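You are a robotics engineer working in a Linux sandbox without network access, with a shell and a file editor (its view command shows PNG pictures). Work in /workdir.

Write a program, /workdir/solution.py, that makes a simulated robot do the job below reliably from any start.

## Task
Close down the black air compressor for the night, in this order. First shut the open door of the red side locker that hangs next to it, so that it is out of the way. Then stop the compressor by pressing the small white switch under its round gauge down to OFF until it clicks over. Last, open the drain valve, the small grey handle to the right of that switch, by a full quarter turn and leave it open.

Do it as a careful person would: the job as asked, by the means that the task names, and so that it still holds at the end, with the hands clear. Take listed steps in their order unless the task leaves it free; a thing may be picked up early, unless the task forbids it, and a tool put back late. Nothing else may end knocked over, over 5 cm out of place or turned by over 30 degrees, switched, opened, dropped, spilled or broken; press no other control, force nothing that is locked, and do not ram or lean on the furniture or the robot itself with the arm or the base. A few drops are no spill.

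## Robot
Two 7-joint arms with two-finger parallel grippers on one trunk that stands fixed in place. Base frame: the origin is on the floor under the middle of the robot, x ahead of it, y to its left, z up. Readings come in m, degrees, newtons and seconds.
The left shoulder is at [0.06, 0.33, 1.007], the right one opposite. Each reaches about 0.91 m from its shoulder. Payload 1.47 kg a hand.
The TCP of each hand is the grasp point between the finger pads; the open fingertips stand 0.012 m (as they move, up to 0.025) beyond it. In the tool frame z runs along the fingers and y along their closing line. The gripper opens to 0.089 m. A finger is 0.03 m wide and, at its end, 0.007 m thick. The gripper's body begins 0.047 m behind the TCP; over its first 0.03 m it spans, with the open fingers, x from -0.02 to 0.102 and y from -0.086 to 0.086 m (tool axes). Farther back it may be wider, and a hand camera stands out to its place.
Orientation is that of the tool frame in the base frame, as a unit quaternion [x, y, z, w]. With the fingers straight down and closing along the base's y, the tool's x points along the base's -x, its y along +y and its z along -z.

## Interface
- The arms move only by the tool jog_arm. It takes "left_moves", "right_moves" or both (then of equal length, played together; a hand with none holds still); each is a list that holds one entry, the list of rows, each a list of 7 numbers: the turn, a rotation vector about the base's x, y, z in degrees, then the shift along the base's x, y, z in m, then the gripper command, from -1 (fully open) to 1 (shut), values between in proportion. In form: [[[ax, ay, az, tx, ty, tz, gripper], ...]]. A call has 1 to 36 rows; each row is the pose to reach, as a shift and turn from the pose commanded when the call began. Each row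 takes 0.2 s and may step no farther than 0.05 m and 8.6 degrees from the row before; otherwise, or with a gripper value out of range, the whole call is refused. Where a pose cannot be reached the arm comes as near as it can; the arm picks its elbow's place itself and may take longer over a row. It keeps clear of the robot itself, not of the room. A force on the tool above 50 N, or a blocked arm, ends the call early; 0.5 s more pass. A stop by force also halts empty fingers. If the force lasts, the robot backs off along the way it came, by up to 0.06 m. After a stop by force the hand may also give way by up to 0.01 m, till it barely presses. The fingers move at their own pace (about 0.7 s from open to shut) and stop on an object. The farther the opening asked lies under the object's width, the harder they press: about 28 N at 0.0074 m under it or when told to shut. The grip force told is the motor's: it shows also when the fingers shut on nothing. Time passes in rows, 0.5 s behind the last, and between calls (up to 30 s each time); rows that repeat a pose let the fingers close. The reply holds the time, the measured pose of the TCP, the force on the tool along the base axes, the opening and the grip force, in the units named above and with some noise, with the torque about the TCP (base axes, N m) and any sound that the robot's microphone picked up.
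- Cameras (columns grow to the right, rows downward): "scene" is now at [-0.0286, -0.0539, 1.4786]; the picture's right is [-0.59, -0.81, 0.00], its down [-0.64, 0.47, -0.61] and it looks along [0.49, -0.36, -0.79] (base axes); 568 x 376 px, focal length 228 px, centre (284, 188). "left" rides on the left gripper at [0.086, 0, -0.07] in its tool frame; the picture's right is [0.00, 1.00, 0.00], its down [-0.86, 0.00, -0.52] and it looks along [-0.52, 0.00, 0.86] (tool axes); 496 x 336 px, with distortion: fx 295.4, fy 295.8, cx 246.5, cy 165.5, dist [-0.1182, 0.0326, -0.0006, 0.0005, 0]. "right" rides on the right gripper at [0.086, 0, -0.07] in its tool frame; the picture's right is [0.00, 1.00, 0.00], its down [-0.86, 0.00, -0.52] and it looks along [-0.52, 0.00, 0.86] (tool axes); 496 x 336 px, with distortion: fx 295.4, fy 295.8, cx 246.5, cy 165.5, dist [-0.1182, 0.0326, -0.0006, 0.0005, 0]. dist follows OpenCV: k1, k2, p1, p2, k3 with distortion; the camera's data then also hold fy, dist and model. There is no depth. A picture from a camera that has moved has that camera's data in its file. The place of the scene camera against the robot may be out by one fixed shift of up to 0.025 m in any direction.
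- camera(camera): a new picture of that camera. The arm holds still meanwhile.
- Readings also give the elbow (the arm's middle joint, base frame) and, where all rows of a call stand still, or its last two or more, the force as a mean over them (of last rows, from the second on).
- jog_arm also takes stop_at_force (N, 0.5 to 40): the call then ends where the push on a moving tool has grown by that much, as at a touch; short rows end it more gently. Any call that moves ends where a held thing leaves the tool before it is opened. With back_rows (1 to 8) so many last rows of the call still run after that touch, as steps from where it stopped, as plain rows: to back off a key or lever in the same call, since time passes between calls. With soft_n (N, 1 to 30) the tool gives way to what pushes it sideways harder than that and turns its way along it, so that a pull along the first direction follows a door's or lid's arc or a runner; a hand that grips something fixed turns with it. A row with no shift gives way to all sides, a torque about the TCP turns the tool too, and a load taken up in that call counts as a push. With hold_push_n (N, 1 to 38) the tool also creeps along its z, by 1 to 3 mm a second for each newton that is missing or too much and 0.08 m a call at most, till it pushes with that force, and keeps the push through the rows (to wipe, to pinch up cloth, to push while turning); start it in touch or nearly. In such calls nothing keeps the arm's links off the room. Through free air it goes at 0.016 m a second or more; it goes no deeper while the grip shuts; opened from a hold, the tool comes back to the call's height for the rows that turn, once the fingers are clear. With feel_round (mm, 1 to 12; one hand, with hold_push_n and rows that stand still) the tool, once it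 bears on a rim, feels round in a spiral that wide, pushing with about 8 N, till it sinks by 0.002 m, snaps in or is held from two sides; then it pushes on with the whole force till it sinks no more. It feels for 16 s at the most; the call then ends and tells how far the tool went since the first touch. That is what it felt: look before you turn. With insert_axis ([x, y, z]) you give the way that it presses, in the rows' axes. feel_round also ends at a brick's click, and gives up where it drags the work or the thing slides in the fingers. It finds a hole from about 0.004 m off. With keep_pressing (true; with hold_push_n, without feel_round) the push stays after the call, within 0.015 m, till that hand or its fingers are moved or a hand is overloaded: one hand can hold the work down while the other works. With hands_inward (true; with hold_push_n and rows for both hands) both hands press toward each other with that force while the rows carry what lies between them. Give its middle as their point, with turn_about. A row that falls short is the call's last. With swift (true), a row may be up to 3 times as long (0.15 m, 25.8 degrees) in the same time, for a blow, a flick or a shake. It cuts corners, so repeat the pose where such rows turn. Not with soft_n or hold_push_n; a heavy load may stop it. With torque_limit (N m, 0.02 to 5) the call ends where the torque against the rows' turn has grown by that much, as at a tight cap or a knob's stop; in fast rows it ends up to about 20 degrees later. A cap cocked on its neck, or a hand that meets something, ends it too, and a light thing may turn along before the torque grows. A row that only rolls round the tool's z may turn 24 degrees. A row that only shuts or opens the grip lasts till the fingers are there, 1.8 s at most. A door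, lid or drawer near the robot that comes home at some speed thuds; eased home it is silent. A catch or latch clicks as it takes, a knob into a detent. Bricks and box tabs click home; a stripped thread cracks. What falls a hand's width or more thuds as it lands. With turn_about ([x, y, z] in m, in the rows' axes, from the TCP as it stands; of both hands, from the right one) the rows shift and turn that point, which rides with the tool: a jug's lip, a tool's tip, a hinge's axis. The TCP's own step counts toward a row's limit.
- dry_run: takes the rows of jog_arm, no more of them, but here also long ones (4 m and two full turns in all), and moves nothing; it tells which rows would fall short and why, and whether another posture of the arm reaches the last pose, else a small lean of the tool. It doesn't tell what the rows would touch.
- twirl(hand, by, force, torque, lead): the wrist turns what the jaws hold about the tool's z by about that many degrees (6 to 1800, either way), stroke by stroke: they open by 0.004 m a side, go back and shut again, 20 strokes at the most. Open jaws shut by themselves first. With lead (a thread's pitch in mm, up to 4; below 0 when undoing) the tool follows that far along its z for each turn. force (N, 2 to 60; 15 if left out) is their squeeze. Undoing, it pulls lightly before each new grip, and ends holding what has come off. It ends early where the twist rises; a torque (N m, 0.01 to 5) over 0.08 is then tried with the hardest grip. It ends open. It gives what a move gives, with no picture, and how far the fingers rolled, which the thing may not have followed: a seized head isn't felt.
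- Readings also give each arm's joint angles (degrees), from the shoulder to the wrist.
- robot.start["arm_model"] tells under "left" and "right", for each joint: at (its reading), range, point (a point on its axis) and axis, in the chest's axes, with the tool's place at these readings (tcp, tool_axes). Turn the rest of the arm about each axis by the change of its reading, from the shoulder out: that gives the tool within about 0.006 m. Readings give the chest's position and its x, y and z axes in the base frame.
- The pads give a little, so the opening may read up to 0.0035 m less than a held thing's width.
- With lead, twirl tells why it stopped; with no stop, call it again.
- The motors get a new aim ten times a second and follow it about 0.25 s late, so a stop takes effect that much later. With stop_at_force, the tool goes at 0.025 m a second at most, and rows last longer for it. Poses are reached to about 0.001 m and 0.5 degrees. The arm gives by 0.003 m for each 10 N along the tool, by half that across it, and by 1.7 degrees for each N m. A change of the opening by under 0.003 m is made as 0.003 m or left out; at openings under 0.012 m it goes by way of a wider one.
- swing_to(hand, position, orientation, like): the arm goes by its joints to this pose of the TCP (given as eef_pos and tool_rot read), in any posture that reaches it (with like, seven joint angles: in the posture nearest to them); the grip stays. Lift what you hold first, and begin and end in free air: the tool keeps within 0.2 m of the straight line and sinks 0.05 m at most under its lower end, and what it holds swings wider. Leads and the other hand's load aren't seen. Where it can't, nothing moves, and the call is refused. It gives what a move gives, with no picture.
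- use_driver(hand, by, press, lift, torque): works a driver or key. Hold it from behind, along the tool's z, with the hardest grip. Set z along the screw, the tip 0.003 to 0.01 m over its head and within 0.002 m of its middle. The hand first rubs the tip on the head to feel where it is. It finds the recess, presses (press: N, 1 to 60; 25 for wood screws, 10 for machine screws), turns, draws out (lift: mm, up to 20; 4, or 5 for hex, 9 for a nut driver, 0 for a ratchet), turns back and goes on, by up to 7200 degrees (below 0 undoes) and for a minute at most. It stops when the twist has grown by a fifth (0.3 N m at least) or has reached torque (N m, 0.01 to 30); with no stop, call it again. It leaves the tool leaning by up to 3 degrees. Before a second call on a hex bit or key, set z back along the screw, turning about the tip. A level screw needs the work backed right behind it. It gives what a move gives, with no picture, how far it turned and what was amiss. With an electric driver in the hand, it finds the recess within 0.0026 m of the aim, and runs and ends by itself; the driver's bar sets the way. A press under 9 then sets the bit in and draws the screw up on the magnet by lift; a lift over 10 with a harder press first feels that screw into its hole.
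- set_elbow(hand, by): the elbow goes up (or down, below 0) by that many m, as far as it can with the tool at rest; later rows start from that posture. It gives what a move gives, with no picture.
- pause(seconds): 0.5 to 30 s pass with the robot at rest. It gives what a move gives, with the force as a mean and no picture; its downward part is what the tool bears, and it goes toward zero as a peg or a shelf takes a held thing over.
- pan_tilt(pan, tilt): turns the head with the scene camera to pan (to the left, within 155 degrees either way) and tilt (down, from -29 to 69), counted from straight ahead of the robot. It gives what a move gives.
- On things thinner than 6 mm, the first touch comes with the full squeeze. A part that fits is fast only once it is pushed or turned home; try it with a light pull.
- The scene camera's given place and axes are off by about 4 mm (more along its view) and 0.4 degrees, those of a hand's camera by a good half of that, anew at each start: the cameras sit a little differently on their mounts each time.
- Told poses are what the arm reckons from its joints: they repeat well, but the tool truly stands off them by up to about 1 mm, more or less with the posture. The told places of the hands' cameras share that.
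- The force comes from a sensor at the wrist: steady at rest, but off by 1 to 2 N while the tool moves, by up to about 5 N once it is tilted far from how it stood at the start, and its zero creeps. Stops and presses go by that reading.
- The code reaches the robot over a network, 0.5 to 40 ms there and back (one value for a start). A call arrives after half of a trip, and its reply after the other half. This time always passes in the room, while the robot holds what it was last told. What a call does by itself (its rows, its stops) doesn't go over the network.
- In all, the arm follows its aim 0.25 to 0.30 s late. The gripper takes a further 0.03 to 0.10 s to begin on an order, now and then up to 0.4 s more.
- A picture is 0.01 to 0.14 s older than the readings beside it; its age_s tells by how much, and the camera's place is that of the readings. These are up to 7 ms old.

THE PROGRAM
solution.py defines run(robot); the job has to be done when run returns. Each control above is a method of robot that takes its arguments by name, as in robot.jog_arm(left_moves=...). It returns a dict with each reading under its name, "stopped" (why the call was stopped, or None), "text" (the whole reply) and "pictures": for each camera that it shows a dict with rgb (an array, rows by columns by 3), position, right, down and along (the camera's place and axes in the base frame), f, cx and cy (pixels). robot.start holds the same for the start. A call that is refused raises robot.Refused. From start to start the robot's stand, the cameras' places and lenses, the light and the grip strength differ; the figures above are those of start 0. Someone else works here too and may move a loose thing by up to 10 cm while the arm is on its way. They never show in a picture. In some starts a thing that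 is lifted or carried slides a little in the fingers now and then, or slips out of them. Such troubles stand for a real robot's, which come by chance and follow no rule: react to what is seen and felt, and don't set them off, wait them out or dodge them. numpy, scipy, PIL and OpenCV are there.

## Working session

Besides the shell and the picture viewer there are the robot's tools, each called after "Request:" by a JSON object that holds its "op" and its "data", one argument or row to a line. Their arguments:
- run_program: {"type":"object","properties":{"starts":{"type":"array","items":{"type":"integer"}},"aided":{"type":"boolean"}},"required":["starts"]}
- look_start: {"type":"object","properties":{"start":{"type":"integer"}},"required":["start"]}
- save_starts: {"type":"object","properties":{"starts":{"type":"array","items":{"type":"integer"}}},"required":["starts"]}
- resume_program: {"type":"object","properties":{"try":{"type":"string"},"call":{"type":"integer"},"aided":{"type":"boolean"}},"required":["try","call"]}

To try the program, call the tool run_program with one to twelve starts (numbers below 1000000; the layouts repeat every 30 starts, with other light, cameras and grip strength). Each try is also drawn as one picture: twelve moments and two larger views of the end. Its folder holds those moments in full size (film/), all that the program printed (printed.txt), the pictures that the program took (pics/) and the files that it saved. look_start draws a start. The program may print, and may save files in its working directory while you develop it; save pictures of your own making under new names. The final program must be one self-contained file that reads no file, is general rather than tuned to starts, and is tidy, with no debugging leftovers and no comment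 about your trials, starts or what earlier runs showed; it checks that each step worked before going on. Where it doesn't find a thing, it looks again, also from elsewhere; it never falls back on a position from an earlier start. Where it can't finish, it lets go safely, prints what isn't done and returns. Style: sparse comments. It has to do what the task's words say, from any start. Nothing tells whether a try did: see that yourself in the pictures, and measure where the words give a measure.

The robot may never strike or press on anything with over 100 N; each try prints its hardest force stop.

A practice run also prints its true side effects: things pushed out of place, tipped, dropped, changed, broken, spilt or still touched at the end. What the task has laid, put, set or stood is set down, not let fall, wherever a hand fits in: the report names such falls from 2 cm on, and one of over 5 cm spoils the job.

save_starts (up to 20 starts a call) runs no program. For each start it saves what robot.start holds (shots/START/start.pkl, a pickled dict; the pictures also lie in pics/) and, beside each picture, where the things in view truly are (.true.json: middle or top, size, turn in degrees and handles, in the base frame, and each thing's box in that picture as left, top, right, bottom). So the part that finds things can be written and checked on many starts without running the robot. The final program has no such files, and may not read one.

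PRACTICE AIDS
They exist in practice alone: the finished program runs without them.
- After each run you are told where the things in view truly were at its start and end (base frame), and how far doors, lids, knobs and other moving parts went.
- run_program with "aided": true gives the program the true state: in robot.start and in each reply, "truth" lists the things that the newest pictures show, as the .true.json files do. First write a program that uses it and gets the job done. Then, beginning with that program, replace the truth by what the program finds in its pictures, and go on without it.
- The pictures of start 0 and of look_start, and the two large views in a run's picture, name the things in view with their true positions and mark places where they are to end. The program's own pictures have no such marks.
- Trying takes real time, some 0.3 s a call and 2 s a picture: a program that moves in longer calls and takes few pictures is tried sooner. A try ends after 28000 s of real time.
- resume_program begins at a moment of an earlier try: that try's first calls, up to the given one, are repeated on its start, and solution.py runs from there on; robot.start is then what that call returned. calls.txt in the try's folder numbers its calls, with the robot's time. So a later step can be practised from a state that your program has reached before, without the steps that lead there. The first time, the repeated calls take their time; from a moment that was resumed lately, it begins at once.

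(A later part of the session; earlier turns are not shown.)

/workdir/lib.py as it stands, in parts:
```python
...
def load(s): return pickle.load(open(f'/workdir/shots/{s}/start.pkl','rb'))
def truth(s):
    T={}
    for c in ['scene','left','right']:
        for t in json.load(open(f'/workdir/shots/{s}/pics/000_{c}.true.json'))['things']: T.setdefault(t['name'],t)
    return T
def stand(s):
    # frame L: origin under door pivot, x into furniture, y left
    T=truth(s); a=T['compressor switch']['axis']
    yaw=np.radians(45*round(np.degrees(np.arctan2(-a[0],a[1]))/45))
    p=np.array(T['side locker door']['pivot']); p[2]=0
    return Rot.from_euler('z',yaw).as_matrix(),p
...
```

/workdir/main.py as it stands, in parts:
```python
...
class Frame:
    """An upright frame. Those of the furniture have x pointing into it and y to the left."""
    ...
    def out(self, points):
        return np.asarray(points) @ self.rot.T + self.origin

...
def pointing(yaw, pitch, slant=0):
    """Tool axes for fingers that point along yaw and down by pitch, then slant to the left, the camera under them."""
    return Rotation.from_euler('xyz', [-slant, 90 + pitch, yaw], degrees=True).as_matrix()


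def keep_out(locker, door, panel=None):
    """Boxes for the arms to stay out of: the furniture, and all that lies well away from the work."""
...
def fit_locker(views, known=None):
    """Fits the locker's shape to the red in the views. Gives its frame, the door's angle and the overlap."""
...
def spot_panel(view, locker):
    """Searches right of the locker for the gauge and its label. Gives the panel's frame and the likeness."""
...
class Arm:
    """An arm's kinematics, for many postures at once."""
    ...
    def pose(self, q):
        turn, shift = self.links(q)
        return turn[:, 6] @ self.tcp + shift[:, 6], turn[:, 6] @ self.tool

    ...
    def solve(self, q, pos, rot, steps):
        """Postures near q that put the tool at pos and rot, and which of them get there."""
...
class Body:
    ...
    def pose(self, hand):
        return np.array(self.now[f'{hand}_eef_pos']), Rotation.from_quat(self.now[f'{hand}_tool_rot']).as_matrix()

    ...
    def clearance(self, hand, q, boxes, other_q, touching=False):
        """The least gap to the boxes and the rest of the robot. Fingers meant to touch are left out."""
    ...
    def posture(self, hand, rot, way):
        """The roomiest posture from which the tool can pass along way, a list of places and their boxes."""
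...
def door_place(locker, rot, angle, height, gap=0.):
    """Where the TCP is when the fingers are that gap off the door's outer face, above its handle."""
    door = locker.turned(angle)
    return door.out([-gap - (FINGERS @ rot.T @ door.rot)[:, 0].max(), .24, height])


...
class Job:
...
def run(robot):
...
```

```bash
cd /workdir && cat lib.py; nproc; ls
```

```text
import pickle,json,numpy as np,cv2
from scipy.spatial.transform import Rotation as Rot
def load(s): return pickle.load(open(f'/workdir/shots/{s}/start.pkl','rb'))
def truth(s):
    T={}
    for c in ['scene','left','right']:
        for t in json.load(open(f'/workdir/shots/{s}/pics/000_{c}.true.json'))['things']: T.setdefault(t['name'],t)
    return T
def stand(s):
    # frame L: origin under door pivot, x into furniture, y left
    T=truth(s); a=T['compressor switch']['axis']
    yaw=np.radians(45*round(np.degrees(np.arctan2(-a[0],a[1]))/45))
    p=np.array(T['side locker door']['pivot']); p[2]=0
    return Rot.from_euler('z',yaw).as_matrix(),p
def loadpic(path):
    c=json.load(open(path[:-4]+'.json')); c={k:(np.array(v) if isinstance(v,list) else v) for k,v in c.items()}
    c['rgb']=cv2.imread(path)[:,:,::-1].copy(); return c
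def K(c): return np.array([[c['f'],0,c['cx']],[0,c.get('fy',c['f']),c['cy']],[0,0,1.]])
def axes(c): return np.array([c['right'],c['down'],c['along']])
def proj(c,P):
    q=(np.atleast_2d(P)-c['position'])@axes(c).T
    z=q[:,2]; x=q[:,0]/z; y=q[:,1]/z
    if 'dist' in c:
        k1,k2,p1,p2,k3=c['dist']; r=x*x+y*y; g=1+k1*r+k2*r*r+k3*r**3
        x,y=x*g+2*p1*x*y+p2*(r+2*x*x), y*g+p1*(r+2*y*y)+2*p2*x*y
    return np.c_[c['f']*x+c['cx'],c.get('fy',c['f'])*y+c['cy']],z
def ray(c,uv):
    n=cv2.undistortPoints(np.array(uv,float).reshape(-1,1,2),K(c),np.array(c.get('dist',np.zeros(5)),float)).reshape(-1,2)
    d=np.c_[n,np.ones(len(n))]@axes(c); return d/np.linalg.norm(d,axis=1,keepdims=True)
def box_edges(lo,hi):
    V=np.array([[x,y,z] for x in (lo[0],hi[0]) for y in (lo[1],hi[1]) for z in (lo[2],hi[2])])
    return [(V[i],V[j]) for i in range(8) for j in range(i) if bin(i^j).count('1')==1]
def draw(c,edges,R=np.eye(3),p=np.zeros(3),sc=3,gamma=0.6,col=(0,255,0)):
    im=(255*(c['rgb'][:,:,::-1]/255.)**gamma).astype(np.uint8)
    im=cv2.resize(im,None,fx=sc,fy=sc,interpolation=cv2.INTER_CUBIC)
    for a,b in edges:
        P=np.linspace(a,b,60)@R.T+p
        uv,z=proj(c,P); q=(P-c['position'])@axes(c).T
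        ok=(z>0.03)&(np.hypot(q[:,0],q[:,1])<1.6*z)
        uv=(uv+0.5)*sc-0.5
        for i in range(59):
            if ok[i] and ok[i+1]: cv2.line(im,tuple(np.round(uv[i]).astype(int)),tuple(np.round(uv[i+1]).astype(int)),col,1)
    return im
2
arm.py
bot.py
dev.py
lib.py
main.py
mk.py
mont.py
ov.py
pics
plan.py
runs
see.py
shots
solution.py
start0
t1.py
t10.py
t11.py
t12.py
t13.py
t14.py
t15.py
t16.py
t2.py
t3.py
t4.py
t5.py
t6.py
t7.py
t8.py
t9.py
tab.py
x1.py
x2.py
x2_solution.py
```

```bash
cd /workdir && cat > t20.py <<'E'
import sys,os,time,numpy as np,lib,main as M
class R: pass
for s in map(int,sys.argv[1:]):
    r=R(); r.start=lib.load(s); M.rng=np.random.default_rng(0)
    t=time.time(); job=M.Job(r)
    L,door,ov=M.fit_locker(job.views); Rm,p=lib.stand(s); yaw=np.degrees(np.arctan2(Rm[1,0],Rm[0,0]))
    T=lib.truth(s); sw=np.array(T['compressor switch']['pivot'])
    sp=[M.spot_panel(v,L) for v in job.views if v.on_hand]
    print(s,'yaw',round(yaw),'err mm',((L.origin-p)@Rm*1000).round()[:2],'dyaw %.1f door %.1f ov %.2f'%(L.yaw-yaw,door,ov),[(((a.origin-sw)@Rm*1000).round().astype(int).tolist(),round(float(m),2)) for a,m in sp],'%.0fs'%(time.time()-t),flush=True)
E
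export OMP_NUM_THREADS=1 OPENBLAS_NUM_THREADS=1
(python t20.py 60 63 66 69 72 78 81 84 87 93 96 105 123 126 135 153 156 165 183 > o1.txt &
python t20.py 40 41 42 43 44 45 46 47 48 49 50 51 52 53 54 55 56 57 58 59 > o2.txt; wait); cat o1.txt o2.txt
```

```text
60 yaw -45 err mm [2. 1.] dyaw 0.0 door 40.4 ov 0.94 [([3, -1, 0], 0.86), ([-81, 157, 0], 0.17)] 1s
63 yaw 45 err mm [-0. -2.] dyaw 0.9 door 39.5 ov 0.88 [([-1, 4, 1], 0.74), ([120, 173, 0], 0.08)] 1s
66 yaw 45 err mm [-1. -5.] dyaw 1.0 door 39.0 ov 0.83 [([-1, 2, 0], 0.75), ([77, 135, 0], 0.1)] 1s
69 yaw -45 err mm [1. 4.] dyaw 0.1 door 39.9 ov 0.91 [([0, -2, -1], 0.84), ([-90, -398, 0], -0.0)] 1s
72 yaw -45 err mm [-1. -3.] dyaw 0.2 door 39.8 ov 0.92 [([-1, -1, 1], 0.85), ([-84, 161, 0], 0.16)] 1s
78 yaw -45 err mm [-3.  8.] dyaw -0.2 door 40.0 ov 0.91 [([1, 0, -1], 0.75), ([-85, 175, 0], 0.19)] 1s
81 yaw 0 err mm [ 4. -2.] dyaw -0.0 door 39.8 ov 0.93 [([2, -4, 1], 0.7), ([-2, 3, 1], 0.65)] 1s
84 yaw 0 err mm [-4. -2.] dyaw -0.0 door 39.0 ov 0.93 [([1, -2, 0], 0.71), ([-7, 2, 1], 0.48)] 1s
87 yaw 0 err mm [-0.  3.] dyaw 0.2 door 40.0 ov 0.94 [([1, 3, -1], 0.77), ([-1, 10, -1], 0.65)] 1s
93 yaw 45 err mm [-1. -3.] dyaw 0.9 door 39.3 ov 0.88 [([-2, 3, 1], 0.74), ([100, 131, 0], 0.06)] 1s
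96 yaw 45 err mm [ 1. -7.] dyaw 0.7 door 40.1 ov 0.87 [([0, 7, 0], 0.67), ([100, 90, 0], -0.0)] 1s
105 yaw 45 err mm [ 4. -9.] dyaw 1.0 door 37.8 ov 0.93 [([-1, -3, 0], 0.73), ([-48, -32, 0], 0.32)] 1s
123 yaw 45 err mm [-2. -6.] dyaw 0.3 door 39.2 ov 0.87 [([-3, -1, 0], 0.75), ([106, 74, 0], 0.08)] 1s
126 yaw 45 err mm [2. 1.] dyaw -0.1 door 41.4 ov 0.89 [([-5, 3, 0], 0.76), ([1, -5, -2], 0.68)] 1s
135 yaw 45 err mm [ 3. -1.] dyaw 0.4 door 40.4 ov 0.86 [([1, -1, 1], 0.72), ([123, 102, 0], 0.08)] 1s
153 yaw 45 err mm [1. 1.] dyaw 0.9 door 39.6 ov 0.83 [([-1, 1, -1], 0.73), ([75, 137, 0], 0.06)] 1s
156 yaw 45 err mm [-3.  3.] dyaw 0.5 door 39.5 ov 0.89 [([1, 5, 1], 0.69), ([83, 155, 0], 0.09)] 1s
165 yaw 45 err mm [-4. -1.] dyaw 0.4 door 39.1 ov 0.86 [([-6, 5, 0], 0.73), ([98, 138, 0], 0.1)] 1s
183 yaw 45 err mm [ 7. -4.] dyaw 0.9 door 40.3 ov 0.83 [([-2, 5, 0], 0.74), ([102, 127, 0], 0.07)] 1s
40 yaw 0 err mm [-0.  1.] dyaw 0.3 door 39.8 ov 0.93 [([-3, 0, 1], 0.7), ([-4, -2, 1], 0.62)] 1s
41 yaw 0 err mm [-2.  2.] dyaw 0.2 door 40.5 ov 0.94 [([-6, 0, 0], 0.7), ([-5, 5, 0], 0.64)] 1s
42 yaw -45 err mm [-0.  2.] dyaw -0.1 door 39.7 ov 0.94 [([2, 0, -1], 0.82), ([-93, 158, 0], 0.2)] 1s
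43 yaw 0 err mm [-4.  2.] dyaw -0.3 door 39.5 ov 0.93 [([3, -2, -1], 0.83), ([3, -10, 1], 0.61)] 1s
44 yaw 0 err mm [-2.  0.] dyaw -0.0 door 39.9 ov 0.94 [([-1, 1, 0], 0.73), ([-3, 3, -1], 0.66)] 1s
45 yaw 45 err mm [ 1. -4.] dyaw 0.7 door 39.5 ov 0.84 [([0, -1, 0], 0.74), ([75, 154, 0], 0.09)] 1s
46 yaw 0 err mm [-2.  1.] dyaw 0.6 door 39.2 ov 0.94 [([4, 4, -1], 0.78), ([2, 1, -2], 0.65)] 1s
47 yaw 0 err mm [ 3. -4.] dyaw 0.1 door 39.0 ov 0.92 [([13, -5, -3], 0.81), ([-2, 3, 0], 0.63)] 1s
48 yaw -45 err mm [-2. -0.] dyaw 0.3 door 38.1 ov 0.91 [([3, 2, -1], 0.86), ([-90, -403, 0], -0.0)] 1s
49 yaw 0 err mm [-3. -6.] dyaw 0.1 door 38.9 ov 0.93 [([-2, -5, 1], 0.75), ([0, -5, -1], 0.63)] 1s
50 yaw 0 err mm [-6.  0.] dyaw -0.2 door 39.8 ov 0.94 [([-2, 2, 0], 0.8), ([-5, 3, 0], 0.69)] 1s
51 yaw 0 err mm [-1.  1.] dyaw -0.0 door 39.6 ov 0.91 [([-2, -3, 0], 0.68), ([0, -1, -2], 0.59)] 1s
52 yaw 0 err mm [-1. -2.] dyaw -0.0 door 39.5 ov 0.94 [([6, -1, 0], 0.82), ([3, -1, -2], 0.5)] 1s
53 yaw 0 err mm [ 1. -1.] dyaw -0.1 door 39.3 ov 0.92 [([2, 0, -1], 0.76), ([3, -7, -1], 0.62)] 1s
54 yaw 0 err mm [-3. -2.] dyaw 0.5 door 38.8 ov 0.92 [([2, -2, 0], 0.82), ([-66, 115, 1], 0.44)] 1s
55 yaw 0 err mm [-4. -1.] dyaw 0.1 door 39.0 ov 0.95 [([-1, 0, 0], 0.74), ([-2, -1, 1], 0.53)] 1s
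56 yaw 0 err mm [-1. -0.] dyaw -0.3 door 39.2 ov 0.94 [([0, 12, 3], 0.62), ([1, -11, 0], 0.58)] 1s
57 yaw 0 err mm [-1.  2.] dyaw 0.2 door 39.6 ov 0.94 [([-1, -2, 0], 0.76), ([-3, -2, 0], 0.63)] 1s
58 yaw 0 err mm [ 1. -2.] dyaw 0.3 door 39.1 ov 0.95 [([2, -1, 1], 0.72), ([-1, -6, 0], 0.67)] 1s
59 yaw 0 err mm [ 1. -1.] dyaw 0.1 door 40.0 ov 0.94 [([2, 3, 0], 0.69), ([2, -10, -1], 0.66)] 1s
```

```bash
cd /workdir && cat > t21.py <<'E'
import sys,os,time,io,contextlib,copy,numpy as np,lib,importlib
from scipy.spatial.transform import Rotation
M=importlib.import_module(os.environ.get('MOD','main'))
class Mock:
    class Refused(Exception): pass
    def __init__(s,n):
        s.start=lib.load(n); s.now={k:v for k,v in s.start.items() if k!='pictures'}; s.now['stopped']=None
        s.arms={h:M.Arm(h,s.start) for h in M.HANDS}; s.log=[]; s.calls=0
    def q(s,h): return np.array(s.now[h+'_joint angles'],float)
    def setq(s,h,q):
        p,r=s.arms[h].pose(q); s.now[h+'_joint angles']=q.tolist(); s.now[h+'_eef_pos']=p[0].tolist(); s.now[h+'_tool_rot']=Rotation.from_matrix(r[0]).as_quat().tolist()
        s.log.append((h,q.copy()))
    def swing_to(s,hand,position,orientation,like):
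        s.calls+=1; s.setq(hand,np.array(like)); s.now['stopped']=None; return dict(s.now)
    def jog_arm(s,left_moves=None,right_moves=None,**o):
        s.calls+=1
        for h,m in (('left',left_moves),('right',right_moves)):
            if m is None: continue
            p,r=s.arms[h].pose(s.q(h))
            for row in m[0]:
                q,ok=s.arms[h].solve(s.q(h)[None],p[0]+row[3:6],r[0],3); s.setq(h,q[0])
        s.now['stopped']='touch' if o.get('stop_at_force')==6 and len((left_moves or right_moves)[0])>14 else None
        return dict(s.now)
class V:
    on_hand=True
def trial(n,seed,sig):
    g=np.random.default_rng(seed+1000*n); M.rng=np.random.default_rng(seed)
    Rm,p=lib.stand(n); yaw=np.degrees(np.arctan2(Rm[1,0],Rm[0,0])); sw=np.array(lib.truth(n)['compressor switch']['pivot'])
    L=M.Frame(p+np.r_[g.normal(0,.005*sig,2),0],yaw+g.normal(0,.8*sig)); door=40+g.normal(0,1.5*sig)
    st={'k':0}
    M.Body.view=lambda s,c,p=None:V()
    M.fit_locker=lambda v,known=None:(L,0 if known else door,.9)
    M.spot_panel=lambda v,l:(M.Frame(sw+g.normal(0,.005*sig,3)*[1,1,.4],L.yaw),.8)
    def fc(v,panel):
        st['k']+=1; return M.Frame(sw+g.normal(0,.002,3),L.yaw),25 if st['k']==1 else -22,90 if st['k']>2 else 0,.9
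    M.fit_controls=fc
    r=Mock(n); out=io.StringIO()
    with contextlib.redirect_stdout(out): M.run(r)
    return out.getvalue(),r,yaw
if __name__=='__main__':
    sig=float(sys.argv[1]); reps=int(sys.argv[2])
    for n in map(int,sys.argv[3:]):
        for seed in range(reps):
            t=time.time(); o,r,yaw=trial(n,seed,sig); ls=o.strip().split('\n')
            Q=np.array([q for h,q in r.log]) if r.log else np.zeros((1,7))
            print(n,round(yaw),seed,'OK' if ls[-1].startswith('The door') else ls[-1],r.calls,'J2min',Q[:,1].min().round(),'%.0fs'%(time.time()-t),'|',' '.join(l[10:].split(']')[0].replace('  ',' ').replace('.','')+']' for l in ls if l.startswith('DBG stance')),flush=True)
E
export OMP_NUM_THREADS=1 OPENBLAS_NUM_THREADS=1
(timeout 550 python t21.py 1.3 4 3 6 15 63 66 93 96 105 123 126 > o1.txt 2>&1 &
timeout 550 python t21.py 1.3 3 0 9 12 18 60 69 1 2 4 5 14 13 > o2.txt 2>&1; wait); cat o1.txt o2.txt | cut -c1-220
```

```text
3 45 0 OK 68 J2min -74.0 2s |  left [-20 -57 26 163 144 -48 83]  left [-125 -74  29 119  36 127 131]  left [  1  44  35 131 -106  85 -17]
3 45 1 OK 65 J2min -79.0 2s |  left [-17 -50 36 160 147 -55 96]  left [-117 -72  29 120  34 124 139]  left [-100 -52 136 129 -70  34 -20]
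3 45 2 OK 66 J2min -66.0 2s |  left [-24 -58 30 162 149 -48 80]  left [-110 -66  30 121  31 118 143]  left [  5  41  30 131 -103  81 -17]
3 45 3 OK 65 J2min -82.0 2s |  left [-25 -58 32 162 150 -50 82]  left [-131 -77  27 119  36 130 127]  left [-98 -53 132 129 -67 32 -23]
6 45 0 OK 66 J2min -73.0 2s |  left [-20 -59 25 164 144 -50 83]  left [-126 -73  29 120  34 125 130]  left [  1  46  34 129 -105  85 -18]
6 45 1 OK 65 J2min -69.0 2s |  left [-21 -62 20 165 144 -47 75]  left [-116 -69  29 121  31 121 136]  left [  2  44  33 131 -107  83 -17]
6 45 2 OK 63 J2min -79.0 2s |  left [-17 -53 31 162 144 -53 92]  left [-110 -66  29 121  30 118 144]  left [-101 -50 136 129 -70  35 -21]
6 45 3 OK 64 J2min -83.0 2s |  left [-22 -60 29 163 149 -49 80]  left [-131 -78  27 119  36 131 125]  left [-98 -53 132 130 -70 31 -20]
15 45 0 OK 66 J2min -74.0 2s |  left [-23 -57 29 162 147 -48 82]  left [-125 -74  29 119  36 127 132]  left [  1  45  35 129 -106  84 -18]
15 45 1 OK 64 J2min -69.0 2s |  left [-20 -56 26 163 143 -47 84]  left [-117 -69  30 120  33 121 138]  left [ -0  44  33 130 -108  83 -18]
15 45 2 OK 65 J2min -63.0 2s |  left [-33 -60 26 162 152 -41 67]  left [-108 -63  31 121  30 115 144]  left [  2  42  32 134 -107  82 -15]
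15 45 3 OK 66 J2min -76.0 2s |  left [-23 -58 25 163 145 -46 79]  left [-130 -76  29 119  37 129 127]  left [  6  40  28 132 -105  79 -17]
63 45 0 OK 69 J2min -75.0 2s |  left [-28 -58 34 161 153 -48 79]  left [-125 -75  28 119  36 128 132]  left [  1  46  34 127 -106  84 -19]
63 45 1 OK 65 J2min -81.0 2s |  left [-20 -56 27 163 144 -50 85]  left [-117 -69  30 121  33 121 138]  left [-100 -52 134 129 -70  33 -21]
63 45 2 OK 66 J2min -66.0 2s |  left [-24 -57 30 162 149 -48 81]  left [-109 -66  30 121  31 118 144]  left [  3  43  32 129 -105  82 -19]
63 45 3 OK 65 J2min -81.0 2s |  left [-27 -55 33 160 149 -47 82]  left [-129 -77  29 118  38 130 130]  left [-98 -53 132 129 -68 31 -22]
66 45 0 OK 64 J2min -82.0 2s |  left [-23 -57 28 163 146 -48 82]  left [-126 -74  29 120  35 127 132]  left [-97 -54 132 129 -63 31 -25]
66 45 1 OK 65 J2min -81.0 2s |  left [-21 -58 23 164 143 -47 81]  left [-116 -68  30 121  32 120 137]  left [-98 -51 134 130 -71 33 -20]
66 45 2 OK 63 J2min -61.0 2s |  left [-34 -61 31 161 156 -44 70]  left [ 22 -53 -23 124 -19 106 -133]  left [ 41 39 -5 128 -90 61 -15]
66 45 3 OK 65 J2min -76.0 2s |  left [-23 -57 28 162 147 -46 79]  left [-129 -76  29 118  37 129 127]  left [  2  44  33 130 -107  82 -18]
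93 45 0 OK 65 J2min -84.0 3s |  left [-26 -58 32 161 150 -48 80]  left [-125 -74  29 120  35 126 131]  left [-96 -54 131 129 -66 31 -23]
93 45 1 OK 64 J2min -81.0 2s |  left [-21 -58 24 164 143 -47 81]  left [-116 -67  30 121  32 119 137]  left [-97 -51 133 132 -73 32 -17]
93 45 2 OK 65 J2min -64.0 2s |  left [-26 -61 20 164 145 -43 71]  left [-109 -64  30 121  30 116 144]  left [  6  42  30 131 -103  81 -17]
93 45 3 OK 64 J2min -82.0 2s |  left [-25 -58 30 162 149 -48 81]  left [-130 -76  28 119  36 129 127]  left [-98 -54 132 129 -69 30 -21]
96 45 0 OK 69 J2min -74.0 2s |  left [-21 -57 27 163 145 -48 83]  left [-125 -74  29 119  36 127 131]  left [  1  45  35 131 -106  85 -17]
96 45 1 OK 63 J2min -80.0 2s |  left [-18 -59 30 163 148 -53 84]  left [-117 -71  28 122  31 122 136]  left [-99 -52 133 130 -71 32 -20]
96 45 2 OK 69 J2min -53.0 2s |  left [-19 -51 35 161 146 -55 95]  left [  6 -49 -16 125 -13 103 -140]  left [ 15 42 23 126 -96 78 -18]
96 45 3 OK 64 J2min -82.0 2s |  left [-23 -58 29 163 148 -48 80]  left [-130 -76  28 119  36 129 127]  left [-98 -53 132 130 -70 30 -20]
105 45 0 OK 65 J2min -82.0 2s |  left [-28 -59 33 161 153 -49 79]  left [-126 -75  28 120  35 127 132]  left [-97 -54 132 129 -62 32 -25]
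105 45 1 OK 64 J2min -80.0 2s |  left [-19 -59 27 164 146 -51 83]  left [-116 -69  28 122  31 120 137]  left [-101 -53 134 128 -71  32 -20]
105 45 2 OK 66 J2min -63.0 2s |  left [-33 -60 29 161 153 -43 70]  left [-108 -63  30 121  30 115 144]  left [  4  44  33 129 -105  83 -18]
105 45 3 OK 66 J2min -81.0 2s |  left [-27 -56 35 160 151 -49 83]  left [-130 -77  28 119  37 130 129]  left [-98 -53 133 129 -66 32 -23]
123 45 0 OK 66 J2min -73.0 2s |  left [-24 -57 29 162 147 -48 82]  left [-126 -73  29 119  35 126 131]  left [  2  44  36 130 -103  86 -17]
123 45 1 OK 62 J2min -80.0 2s |  left [-19 -55 30 162 146 -51 87]  left [-117 -71  29 121  33 123 137]  left [-98 -52 135 130 -71 33 -19]
123 45 2 OK 63 J2min -82.0 2s |  left [-16 -53 31 162 144 -54 92]  left [-109 -65  29 122  30 117 143]  left [-97 -53 132 131 -69 31 -20]
123 45 3 OK 66 J2min -78.0 2s |  left [-25 -56 33 161 150 -48 82]  left [-130 -78  28 118  37 132 129]  left [  7  41  29 132 -102  81 -15]
126 45 0 OK 66 J2min -73.0 2s |  left [-20 -57 24 164 142 -48 83]  left [-126 -73  30 119  36 125 130]  left [  2  44  35 131 -105  85 -17]
126 45 1 OK 62 J2min -81.0 2s |  left [-20 -59 24 164 144 -48 81]  left [-116 -67  30 121  32 119 136]  left [-98 -52 133 130 -72 31 -19]
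126 45 2 OK 63 J2min -80.0 2s |  left [-17 -53 31 162 144 -53 92]  left [-119 -72  29 120  34 125 138]  left [-99 -52 135 129 -68 34 -22]
126 45 3 OK 65 J2min -75.0 2s |  left [-23 -58 25 163 145 -46 78]  left [-130 -75  29 119  36 128 126]  left [  2  43  33 132 -106  83 -17]
0 -45 0 OK 62 J2min -50.0 2s |  left [ 39  27  25 106 -117  44 -53]  right [  9 -16  1 105  0  91 -126]  right [ 15 38  0 146 -78 71 -13]
0 -45 1 OK 64 J2min -50.0 2s |  left [ 41  26  19 105 -120  38 -51]  right [ -8 -16  16 105  4  91 -128]  right [ -3 41 16 143 -84 81 -12]
0 -45 2 Not done: shut the locker door, switch the compressor off, open the drain valve (the left hand fell short of its goal). 23 J2min -50.0 0s |  left [ 26  31  35 104 -125  41 -55]
9 -45 0 OK 64 J2min -33.0 2s |  left [ 46  25  13 105 -120  36 -49]  right [  8 -18  2 107  1  91 -125]  right [ 19 38 -0 145 -75 70 -13]
9 -45 1 Not done: shut the locker door, switch the compressor off, open the drain valve (the left hand fell short of its goal). 23 J2min -33.0 1s |  left [ 55  26  8 104 -111  41 -52]
9 -45 2 OK 63 J2min -33.0 2s |  left [ 51  25  10 106 -114  40 -51]  right [ 11 -16  0 105  0  91 -125]  right [ 16 38 -2 146 -80 69 -13]
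12 -45 0 OK 62 J2min -30.0 2s |  left [ 37  28  28 106 -116  46 -54]  right [  9 -17  1 106  0  91 -126]  right [ 15 38 -0 145 -80 70 -14]
12 -45 1 OK 63 J2min -30.0 2s |  left [ 42  26  20 105 -117  42 -52]  right [  8 -18  1 107  0  91 -126]  right [ 12 38  2 146 -81 72 -12]
12 -45 2 OK 63 J2min -30.0 2s |  left [ 51  25  11 105 -114  40 -51]  right [ 11 -16  -0 105  -0  91 -125]  right [ 16 38 -1 144 -79 70 -14]
18 -45 0 OK 62 J2min -22.0 1s |  left [ 46  26  13 104 -120  36 -50]  right [  8 -15  2 104  1  91 -124]  right [ 15 40 -0 142 -77 71 -15]
18 -45 1 OK 63 J2min -22.0 2s |  left [ 44  26  22 106 -112  48 -54]  right [ -7 -16  15 104  4  91 -130]  right [ -4 41 16 146 -87 81 -10]
18 -45 2 OK 63 J2min -22.0 2s |  left [ 51  26  11 105 -113  41 -52]  right [ 11 -16  -1 105  -0  91 -125]  right [ 17 38 -1 145 -78 70 -14]
60 -45 0 Not done: shut the locker door, switch the compressor off, open the drain valve (the left hand fell short of its goal). 23 J2min -44.0 1s |  left [ 59  25  0 105 -115  35 -48]
60 -45 1 Not done: shut the locker door, switch the compressor off, open the drain valve (the left hand fell short of its goal). 23 J2min -44.0 1s |  left [ 57  26  1 103 -114  34 -49]
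60 -45 2 OK 64 J2min -44.0 2s |  left [ 51  26  10 104 -115  38 -51]  right [ 11 -16  -1 105  -0  91 -125]  right [ 17 39 -0 145 -77 70 -13]
69 -45 0 OK 62 J2min -23.0 2s |  left [ 41  26  20 106 -118  40 -52]  right [  8 -16  2 105  1  91 -124]  right [ 15 38 -0 143 -78 71 -15]
69 -45 1 OK 63 J2min -23.0 2s |  left [ 42  27  20 105 -117  41 -52]  right [ -7 -17  14 105  4  91 -130]  right [ -3 40 16 146 -85 81 -11]
69 -45 2 OK 64 J2min -23.0 2s |  left [ 24  31  39 105 -124  45 -56]  right [ 11 -15  -1 104  -0  91 -124]  right [ 16 39 -1 143 -77 70 -14]
1 0 0 OK 66 J2min -76.0 2s |  left [ 60 -1 -9 139 -88 65 -45]  left [ 49  8 -20  79  3  93 -124]  right [-101 -52 135 131 -117  33  1]
1 0 1 OK 65 J2min -34.0 2s |  left [ 58 -3 -13 142 -95 60 -44]  left [ 47  9 -20  78  3  93 -129]  right [ 33  37  3 134 -118  63 -19]
1 0 2 OK 65 J2min -34.0 2s |  left [ 47 -2  1 140 -92 62 -45]  left [ -14  14  55  77 -11  94 -139]  right [ 50  38 -15 133 -118  54 -14]
2 0 0 OK 64 J2min -46.0 2s |  left [ 42  3  -5 135 -100  53 -45]  left [ -12  30  63  62 -27 102 -139]  right [ 28  40  2 125 -122  59 -24]
2 0 1 OK 63 J2min -46.0 2s |  left [ 61  4 -22 134 -97 54 -45]  left [ -11  32  66  61 -30 103 -133]  right [ 46  43 -18 124 -123  48 -14]
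2 0 2 OK 64 J2min -46.0 2s |  left [ 42  3 -2 135 -99 55 -45]  left [ -11  31  65  62 -28 102 -136]  right [ 25  41  4 123 -123  60 -25]
4 0 0 OK 68 J2min -41.0 2s |  left [ 31 -5 12 144 -97 56 -44]  left [ 27  7  3  80  -0  93 -126]  right [ 36  38  -1 130 -117  60 -20]
4 0 1 OK 66 J2min -41.0 2s |  left [ 29 -4 13 143 -98 55 -44]  left [ -26  18  71  78 -17  96 -139]  right [ 39  38  -5 132 -118  59 -17]
4 0 2 OK 68 J2min -41.0 2s |  left [ 32  -8  7 146 -103  52 -43]  left [ 22  6  9  81  -1  93 -126]  right [ 33  37  -1 133 -120  60 -18]
5 0 0 OK 63 J2min -32.0 2s |  left [ 20  4  20 134 -100  55 -45]  left [ -9  31  62  60 -27 102 -138]  right [ 29  40  2 126 -121  60 -23]
5 0 1 OK 63 J2min -32.0 1s |  left [ 29  4  10 134 -100  54 -45]  left [ -11  33  65  59 -30 103 -138]  right [ 37  41  -9 124 -121  54 -20]
5 0 2 OK 63 J2min -32.0 2s |  left [ 33  1  7 137 -99 55 -45]  left [ -16  28  68  67 -27 101 -136]  right [ 25  42  4 123 -123  60 -25]
14 0 0 OK 65 J2min -20.0 2s |  left [ 42  3 -1 135 -98 56 -45]  left [ -12  28  63  64 -26 101 -137]  right [ 29  40  1 125 -122  58 -23]
14 0 1 OK 65 J2min -20.0 2s |  left [ 60  7 -19 130 -93 56 -46]  left [ -6  34  63  56 -31 105 -135]  right [ 37  41  -9 125 -123  53 -19]
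14 0 2 OK 65 J2min -20.0 2s |  left [ 40  3 -0 135 -97 57 -45]  left [ -6  24  50  65 -18  99 -140]  right [ 54  45 -26 124 -121  44 -12]
13 0 0 OK 65 J2min -20.0 2s |  left [ 55 -5 -12 144 -97 58 -44]  left [ 41  8 -13  79  2  93 -127]  right [ 35  37  -1 132 -120  60 -19]
13 0 1 OK 66 J2min -75.0 2s |  left [ 58 -1 -10 140 -91 62 -45]  left [ 46  10 -18  77  3  94 -124]  right [-100 -50 135 132 -117  34  0]
13 0 2 OK 65 J2min -20.0 2s |  left [ 45 -4 -2 143 -97 58 -44]  left [ 34  7  -6  79  1  93 -127]  right [ 34  38  -1 131 -121  60 -18]
```

```bash
cd /workdir && cat > t22.py <<'E'
import t21,numpy as np
np.set_printoptions(suppress=True,linewidth=200)
for n,seed in ((60,0),(9,1),(0,2)):
    o,r,yaw=t21.trial(n,seed,1.3); print(o)
    for h,q in r.log[-14:]: print(h,q.round(),r.arms[h].pose(q)[0].round(3))
print(r.arms['left'].low,r.arms['left'].high,r.arms['right'].low,r.arms['right'].high)
E
python t22.py | cut -c1-200
```

```text
DBG locker [ 0.5315 -0.4752  0.    ] -46.87 41.6 0.9
DBG stance left [  59.   25.    0.  105. -115.   35.  -48.] [60, 47, None, None, None, 46]
DBG travel right [-57. -39.  24. 117.  15.  99. 144.] [[-70.0, -20.0, 0.0, 80.0, 0.0, 80.0, 0.0]] 0.0
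DBG travel left [  46.   26.   -2.   49.    1.  105. -135.] [[71.0, 23.0, 8.0, 67.0, -49.0, 83.0, -104.0], [59.0, 25.0, 0.0, 105.0, -115.0, 35.0, -48.0]] 0.0
DBG door push True -0.0177 None [0.0, 0.0, 0.0]
Not done: shut the locker door, switch the compressor off, open the drain valve (the left hand fell short of its goal).

left [ 42.  69.   8.  37. -85.  21. -96.] [[ 0.693 -0.295  0.96 ]]
left [  44.   82.   14.   18.  -76.   24. -113.] [[ 0.7   -0.302  0.96 ]]
left [  48.   95.   26.   -1.  -72.   28. -130.] [[ 0.684 -0.299  0.926]]
left [  62.  112.   37.   -1.  -61.   33. -152.] [[ 0.488 -0.354  0.644]]
left [  86.  116.   52.   -1.  -47.   45. -173.] [[ 0.126 -0.4    0.539]]
left [ 119.  116.   63.   -1.  -36.   65. -173.] [[-0.306 -0.222  0.513]]
left [ 156.  116.   70.   -1.  -28.   90. -173.] [[-0.511  0.225  0.54 ]]
left [ 173.  116.   77.   -1.  -22.  128. -173.] [[-0.389  0.443  0.647]]
left [ 173.  116.   71.   -1.  -31.  176. -173.] [[-0.269  0.325  0.778]]
left [ 169.  116.   75.    5.  -25.  173. -162.] [[-0.277  0.333  0.778]]
left [ 164.  115.   75.   15.  -18.  169. -152.] [[-0.285  0.342  0.778]]
left [ 160.  113.   70.   23.  -12.  164. -149.] [[-0.29   0.351  0.78 ]]
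left [ 167.  114.   65.   13.   -8.  168. -153.] [[-0.291  0.361  0.785]]
left [ 154.  109.   63.   38.   -5.  156. -147.] [[-0.29   0.369  0.787]]
DBG locker [ 0.5401 -0.4797  0.    ] -45.58 44.5 0.9
DBG stance left [  55.   26.    8.  104. -111.   41.  -52.] [61, 42, None, None, None, 44]
DBG travel right [-71. -28.  37. 104.  17.  99. 146.] [[-70.0, -20.0, 0.0, 80.0, 0.0, 80.0, 0.0]] 0.0
DBG travel left [  41.   19.    5.   69.   -2.   92. -134.] [[40.0, 17.0, 16.0, 81.0, -41.0, 74.0, -104.0], [50.0, 18.0, 18.0, 90.0, -87.0, 38.0, -75.0], [55.0, 26.0, 8.0, 104.0, -111.0, 41.0, -52.0]]
DBG door push True -0.0102 None [0.0, 0.0, 0.0]
Not done: shut the locker door, switch the compressor off, open the drain valve (the left hand fell short of its goal).

left [  44.   81.   18.   19.  -83.   28. -109.] [[ 0.701 -0.299  0.96 ]]
left [  45.   86.   19.   11.  -78.   28. -115.] [[ 0.705 -0.293  0.958]]
left [  50.   96.   25.   -1.  -72.   30. -128.] [[ 0.675 -0.302  0.9  ]]
left [  62.  114.   36.   -1.  -62.   36. -150.] [[ 0.474 -0.336  0.603]]
left [  86.  116.   50.   -1.  -48.   48. -173.] [[ 0.13  -0.39   0.533]]
left [ 118.  116.   60.   -1.  -38.   67. -173.] [[-0.283 -0.225  0.506]]
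left [ 154.  116.   67.   -1.  -31.   91. -173.] [[-0.491  0.198  0.529]]
left [ 173.  116.   73.   -1.  -25.  127. -173.] [[-0.382  0.429  0.629]]
left [ 173.  116.   67.   -1.  -33.  175. -173.] [[-0.266  0.32   0.77 ]]
left [ 169.  115.   71.    5.  -27.  172. -162.] [[-0.275  0.328  0.77 ]]
left [ 163.  114.   72.   16.  -20.  168. -151.] [[-0.283  0.337  0.77 ]]
left [ 159.  112.   66.   25.  -13.  162. -148.] [[-0.287  0.346  0.772]]
left [ 167.  113.   63.   13.  -10.  167. -152.] [[-0.288  0.356  0.778]]
left [ 155.  108.   61.   38.   -7.  155. -145.] [[-0.288  0.364  0.78 ]]
DBG locker [ 0.5412 -0.4754  0.    ] -45.43 35.2 0.9
DBG stance left [  26.   31.   35.  104. -125.   41.  -55.] [63, 55, None, None, None, 46]
DBG travel right [-61. -42.  21. 114.  15. 105. 139.] [[-70.0, -20.0, 0.0, 80.0, 0.0, 80.0, 0.0]] 0.0
DBG travel left [  29.   18.   19.   72.   -6.   92. -133.] [[37.0, 35.0, 38.0, 95.0, -70.0, 69.0, -93.0], [26.0, 31.0, 35.0, 104.0, -125.0, 41.0, -55.0]] 0.0
DBG door push True -0.0178 None [0.0, 0.0, 0.0]
Not done: shut the locker door, switch the compressor off, open the drain valve (the left hand fell short of its goal).

left [  31.   68.   34.   46. -112.   27.  -92.] [[ 0.69  -0.285  0.96 ]]
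left [  34.   74.   36.   36. -108.   27. -100.] [[ 0.699 -0.292  0.96 ]]
left [  39.   84.   42.   19. -102.   26. -115.] [[ 0.706 -0.298  0.96 ]]
left [  48.   95.   46.   -1.  -90.   26. -133.] [[ 0.693 -0.292  0.933]]
left [  67.  106.   59.   -1.  -76.   27. -159.] [[ 0.43  -0.431  0.732]]
left [ 100.  116.   80.   -1.  -56.   35. -173.] [[-0.071 -0.421  0.561]]
left [ 142.  114.   96.   -1.  -40.   54. -173.] [[-0.573 -0.05   0.582]]
left [ 173.  104.  105.   -1.  -31.   79. -173.] [[-0.674  0.428  0.747]]
left [ 173.   94.  111.   -1.  -26.  127. -173.] [[-0.51   0.477  0.939]]
left [ 173.   81.  104.   -1.  -34.  176. -173.] [[-0.341  0.344  1.033]]
left [ 169.   83.  108.    8.  -27.  171. -162.] [[-0.351  0.355  1.032]]
left [ 163.   86.  106.   21.  -19.  164. -157.] [[-0.358  0.366  1.033]]
left [ 160.   85.   99.   28.  -11.  160. -157.] [[-0.358  0.377  1.036]]
left [ 173.   82.   94.    3.  -15.  169. -163.] [[-0.353  0.38   1.041]]
[-175. -116. -175.   -3. -175.  -95. -175.] [175. 118. 175. 181. 175. 178. 175.] [-175. -116. -175.   -3. -175.  -95. -175.] [175. 118. 175. 181. 175. 178. 175.]
```

```bash
cd /workdir && head -c 1500 runs/014_start9/calls.txt; echo; grep -n "stop_at_force" runs/014_start9/calls.txt | cut -c1-400; ls runs/014_start9 runs/014_start9/film runs/014_start9/pics
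```

```text
1 3.7 s jog_arm
2 5.1 s swing_to
3 6.1 s swing_to
4 7.1 s swing_to
5 8.2 s swing_to
6 9.2 s swing_to
7 10.2 s swing_to
8 11.2 s swing_to
9 12.3 s swing_to
10 13.3 s swing_to
11 14.3 s swing_to
12 15.4 s swing_to
13 16.4 s swing_to
14 17.5 s swing_to
15 18.5 s swing_to
16 19.5 s swing_to
17 20.5 s swing_to
18 21.5 s swing_to
19 22.5 s swing_to
20 32.4 s jog_arm
21 34.4 s jog_arm
22 36.4 s swing_to
23 37.5 s swing_to
24 39.3 s swing_to
25 40.4 s swing_to
26 41.4 s swing_to
27 43.4 s swing_to
28 44.4 s swing_to
29 45.5 s swing_to
30 46.6 s swing_to
31 48.4 s swing_to
32 49.4 s swing_to
33 50.4 s swing_to
34 51.4 s swing_to
35 52.5 s swing_to
36 53.5 s swing_to
37 55.3 s swing_to
38 56.3 s swing_to
39 56.3 s camera
40 58.8 s swing_to
41 59.8 s swing_to
42 60.9 s swing_to
43 61.9 s swing_to
44 62.9 s swing_to
45 63.9 s swing_to
46 64.9 s swing_to
47 66.0 s swing_to
48 67.1 s jog_arm
49 67.1 s camera
50 68.7 s jog_arm
51 68.7 s camera
52 70.8 s jog_arm
53 73.8 s jog_arm
54 78.9 s jog_arm
55 80.4 s jog_arm
56 82.0 s jog_arm
57 82.0 s camera
58 83.6 s jog_arm
59 83.6 s camera
60 86.3 s jog_arm
61 89.0 s jog_arm
62 96.8 s jog_arm
63 97.5 s jog_arm
64 101.3 s jog_arm
65 102.6 s jog_arm
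66 105.5 s jog_arm
67 105.5 s camera
68 107.1 s jog_arm
69 107.1 s camera
70 109.2 s jog_arm

runs/014_start9:
calls.txt
film
film.png
pics
printed.txt
solution.py

runs/014_start9/film:
00_0s.png
01_10s.png
02_15s.png
03_32s.png
04_43s.png
05_49s.png
06_61s.png
07_66s.png
08_79s.png
09_97s.png
10_103s.png
11_109s.png

runs/014_start9/pics:
000_left.json
000_left.png
000_right.json
000_right.png
000_scene.json
000_scene.png
048_right.json
048_right.png
060_right.json
060_right.png
062_right.json
062_right.png
070_right.json
070_right.png
072_right.json
072_right.png
083_right.json
083_right.png
085_right.json
085_right.png
```

View /workdir/runs/014_start9/film.png

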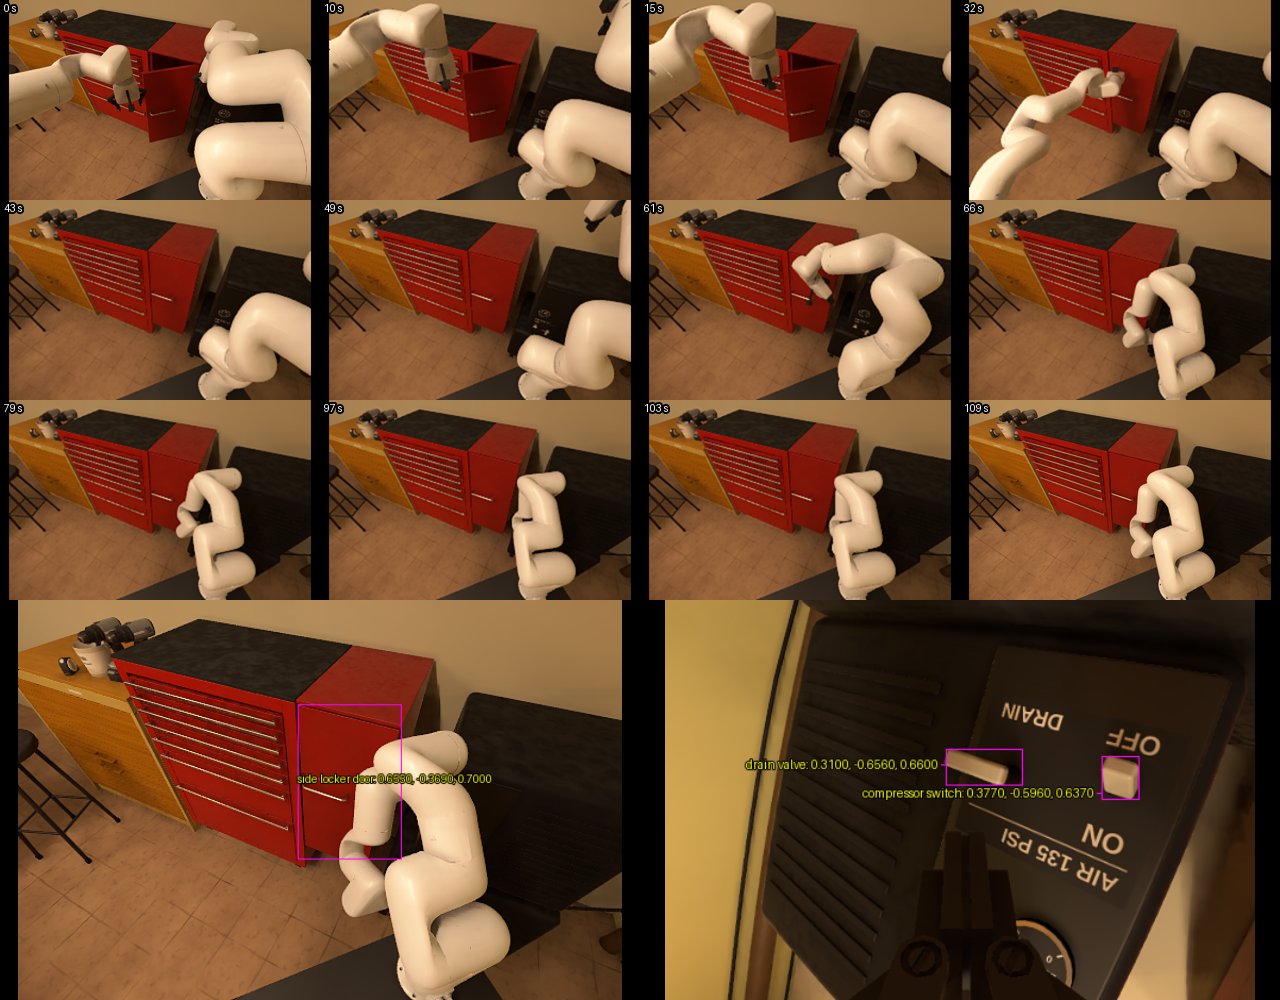

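```bash
cd /workdir && cat > t23.py <<'E'
import sys,numpy as np,lib,main as M
np.set_printoptions(suppress=True,linewidth=200)
class R: pass
for n in map(int,sys.argv[1:]):
    r=R(); r.start=lib.load(n); b=M.Body(r)
    Rm,p=lib.stand(n); L=M.Frame(p,np.degrees(np.arctan2(Rm[1,0],Rm[0,0]))); door=40
    print('start',n)
    for height,pitch in ((.96,20),(1.02,35),(1.035,50),(1.045,60),(.9,35),(.9,10)):
        for dy in (-20,0,20):
            rot=M.pointing(L.yaw+door/2+dy,pitch)
            way=[(M.door_place(L,rot,sh*door,height,gap),M.keep_out(L,sh*door)) for sh,gap in ((1,.05),(1,0),(.5,0),(0,0),(0,.1))]
            way.insert(4,(M.door_place(L,rot,-4,height),[]))
            out=[]
            for h in M.HANDS:
                m,q=b.posture(h,rot,way)
                if np.isfinite(m):
                    a=b.arms[h]; qq=q[None]; g=[];s=[]
                    for pl,bx in way:
                        qq,_=a.solve(qq,pl,rot,7); g.append(b.clearance(h,qq,bx,M.PARKED,True)[0]); s.append(np.minimum(qq-a.low,a.high-qq).min())
                    out.append('%s %.0f gap %.3f slack %.0f %s'%(h,m,min(g),min(s),q.round().astype(int)))
            print(height,pitch,dy,' | '.join(out))
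E
python t23.py 3 9
```

```text
start 3
0.96 20 -20 
0.96 20 0 
0.96 20 20 
1.02 35 -20 left 17 gap 0.017 slack 15 [-14 -73   8 166 148 -44  51]
1.02 35 0 left 29 gap 0.031 slack 12 [ 27 -47   3 168 124 -74 118]
1.02 35 20 left 25 gap 0.017 slack 22 [ -5 -29  22 158 133 -69 124]
1.035 50 -20 left 22 gap 0.010 slack 27 [  5 -60  -7 154 142 -60  57]
1.035 50 0 left 38 gap 0.023 slack 29 [ -1 -47   3 152 142 -63  81]
1.035 50 20 left 22 gap 0.010 slack 25 [ -3 -34   6 147 141 -70 103]
1.045 60 -20 left 22 gap 0.009 slack 28 [  7 -52 -14 144 147 -66  49]
1.045 60 0 left 25 gap 0.017 slack 23 [  23  -86  -16  158  -47  100 -106]
1.045 60 20 
0.9 35 -20 
0.9 35 0 
0.9 35 20 
0.9 10 -20 
0.9 10 0 
0.9 10 20 
start 9
0.96 20 -20 left 43 gap 0.021 slack 32 [ 102   54  -67  115  -21  -40 -116] | right 44 gap 0.021 slack 38 [-84 -44 123 120 131 -49 131]
0.96 20 0 left 62 gap 0.036 slack 35 [  24   31   42  107 -121   49  -57] | right 50 gap 0.036 slack 27 [-17 -24  49 154 -93  38 -42]
0.96 20 20 right 30 gap 0.021 slack 23 [ -19  -29   41  156 -140   21  -13]
1.02 35 -20 right 40 gap 0.017 slack 41 [-26 -29  55 140 -40  47 -81]
1.02 35 0 right 52 gap 0.031 slack 40 [ 60   0 -14 132 108 -55 120]
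1.02 35 20 right 42 gap 0.017 slack 37 [ -5 -20  42 144 110 -24 105]
1.035 50 -20 right 34 gap 0.010 slack 46 [ -36  -36   57  135   -8   48 -111]
1.035 50 0 right 45 gap 0.023 slack 36 [ -18  -34   38  145  -12   34 -127]
1.035 50 20 right 30 gap 0.010 slack 34 [ -69  -42   58  123 -129  -46  -26]
1.045 60 -20 right 33 gap 0.009 slack 37 [ -52  -46   62  128   19   58 -135]
1.045 60 0 right 39 gap 0.017 slack 44 [  -2  -25   21  136  -16   47 -127]
1.045 60 20 
0.9 35 -20 right 39 gap 0.017 slack 39 [-29  -3  64 142 -71  56 -48]
0.9 35 0 right 57 gap 0.031 slack 35 [-67 -41 108 138 128 -18 126]
0.9 35 20 right 31 gap 0.017 slack 29 [ -17  -15   33  152 -132   15  -28]
0.9 10 -20 right 44 gap 0.021 slack 40 [-71 -30 113 141 -71  57 -32]
0.9 10 0 left 58 gap 0.037 slack 30 [  41   36   24  109 -135   59  -37] | right 51 gap 0.037 slack 27 [ -61  -12  101  154 -105   61  -19]
0.9 10 20 right 16 gap 0.021 slack 10 [  -1   -7   31  164 -141   60  -11]
```

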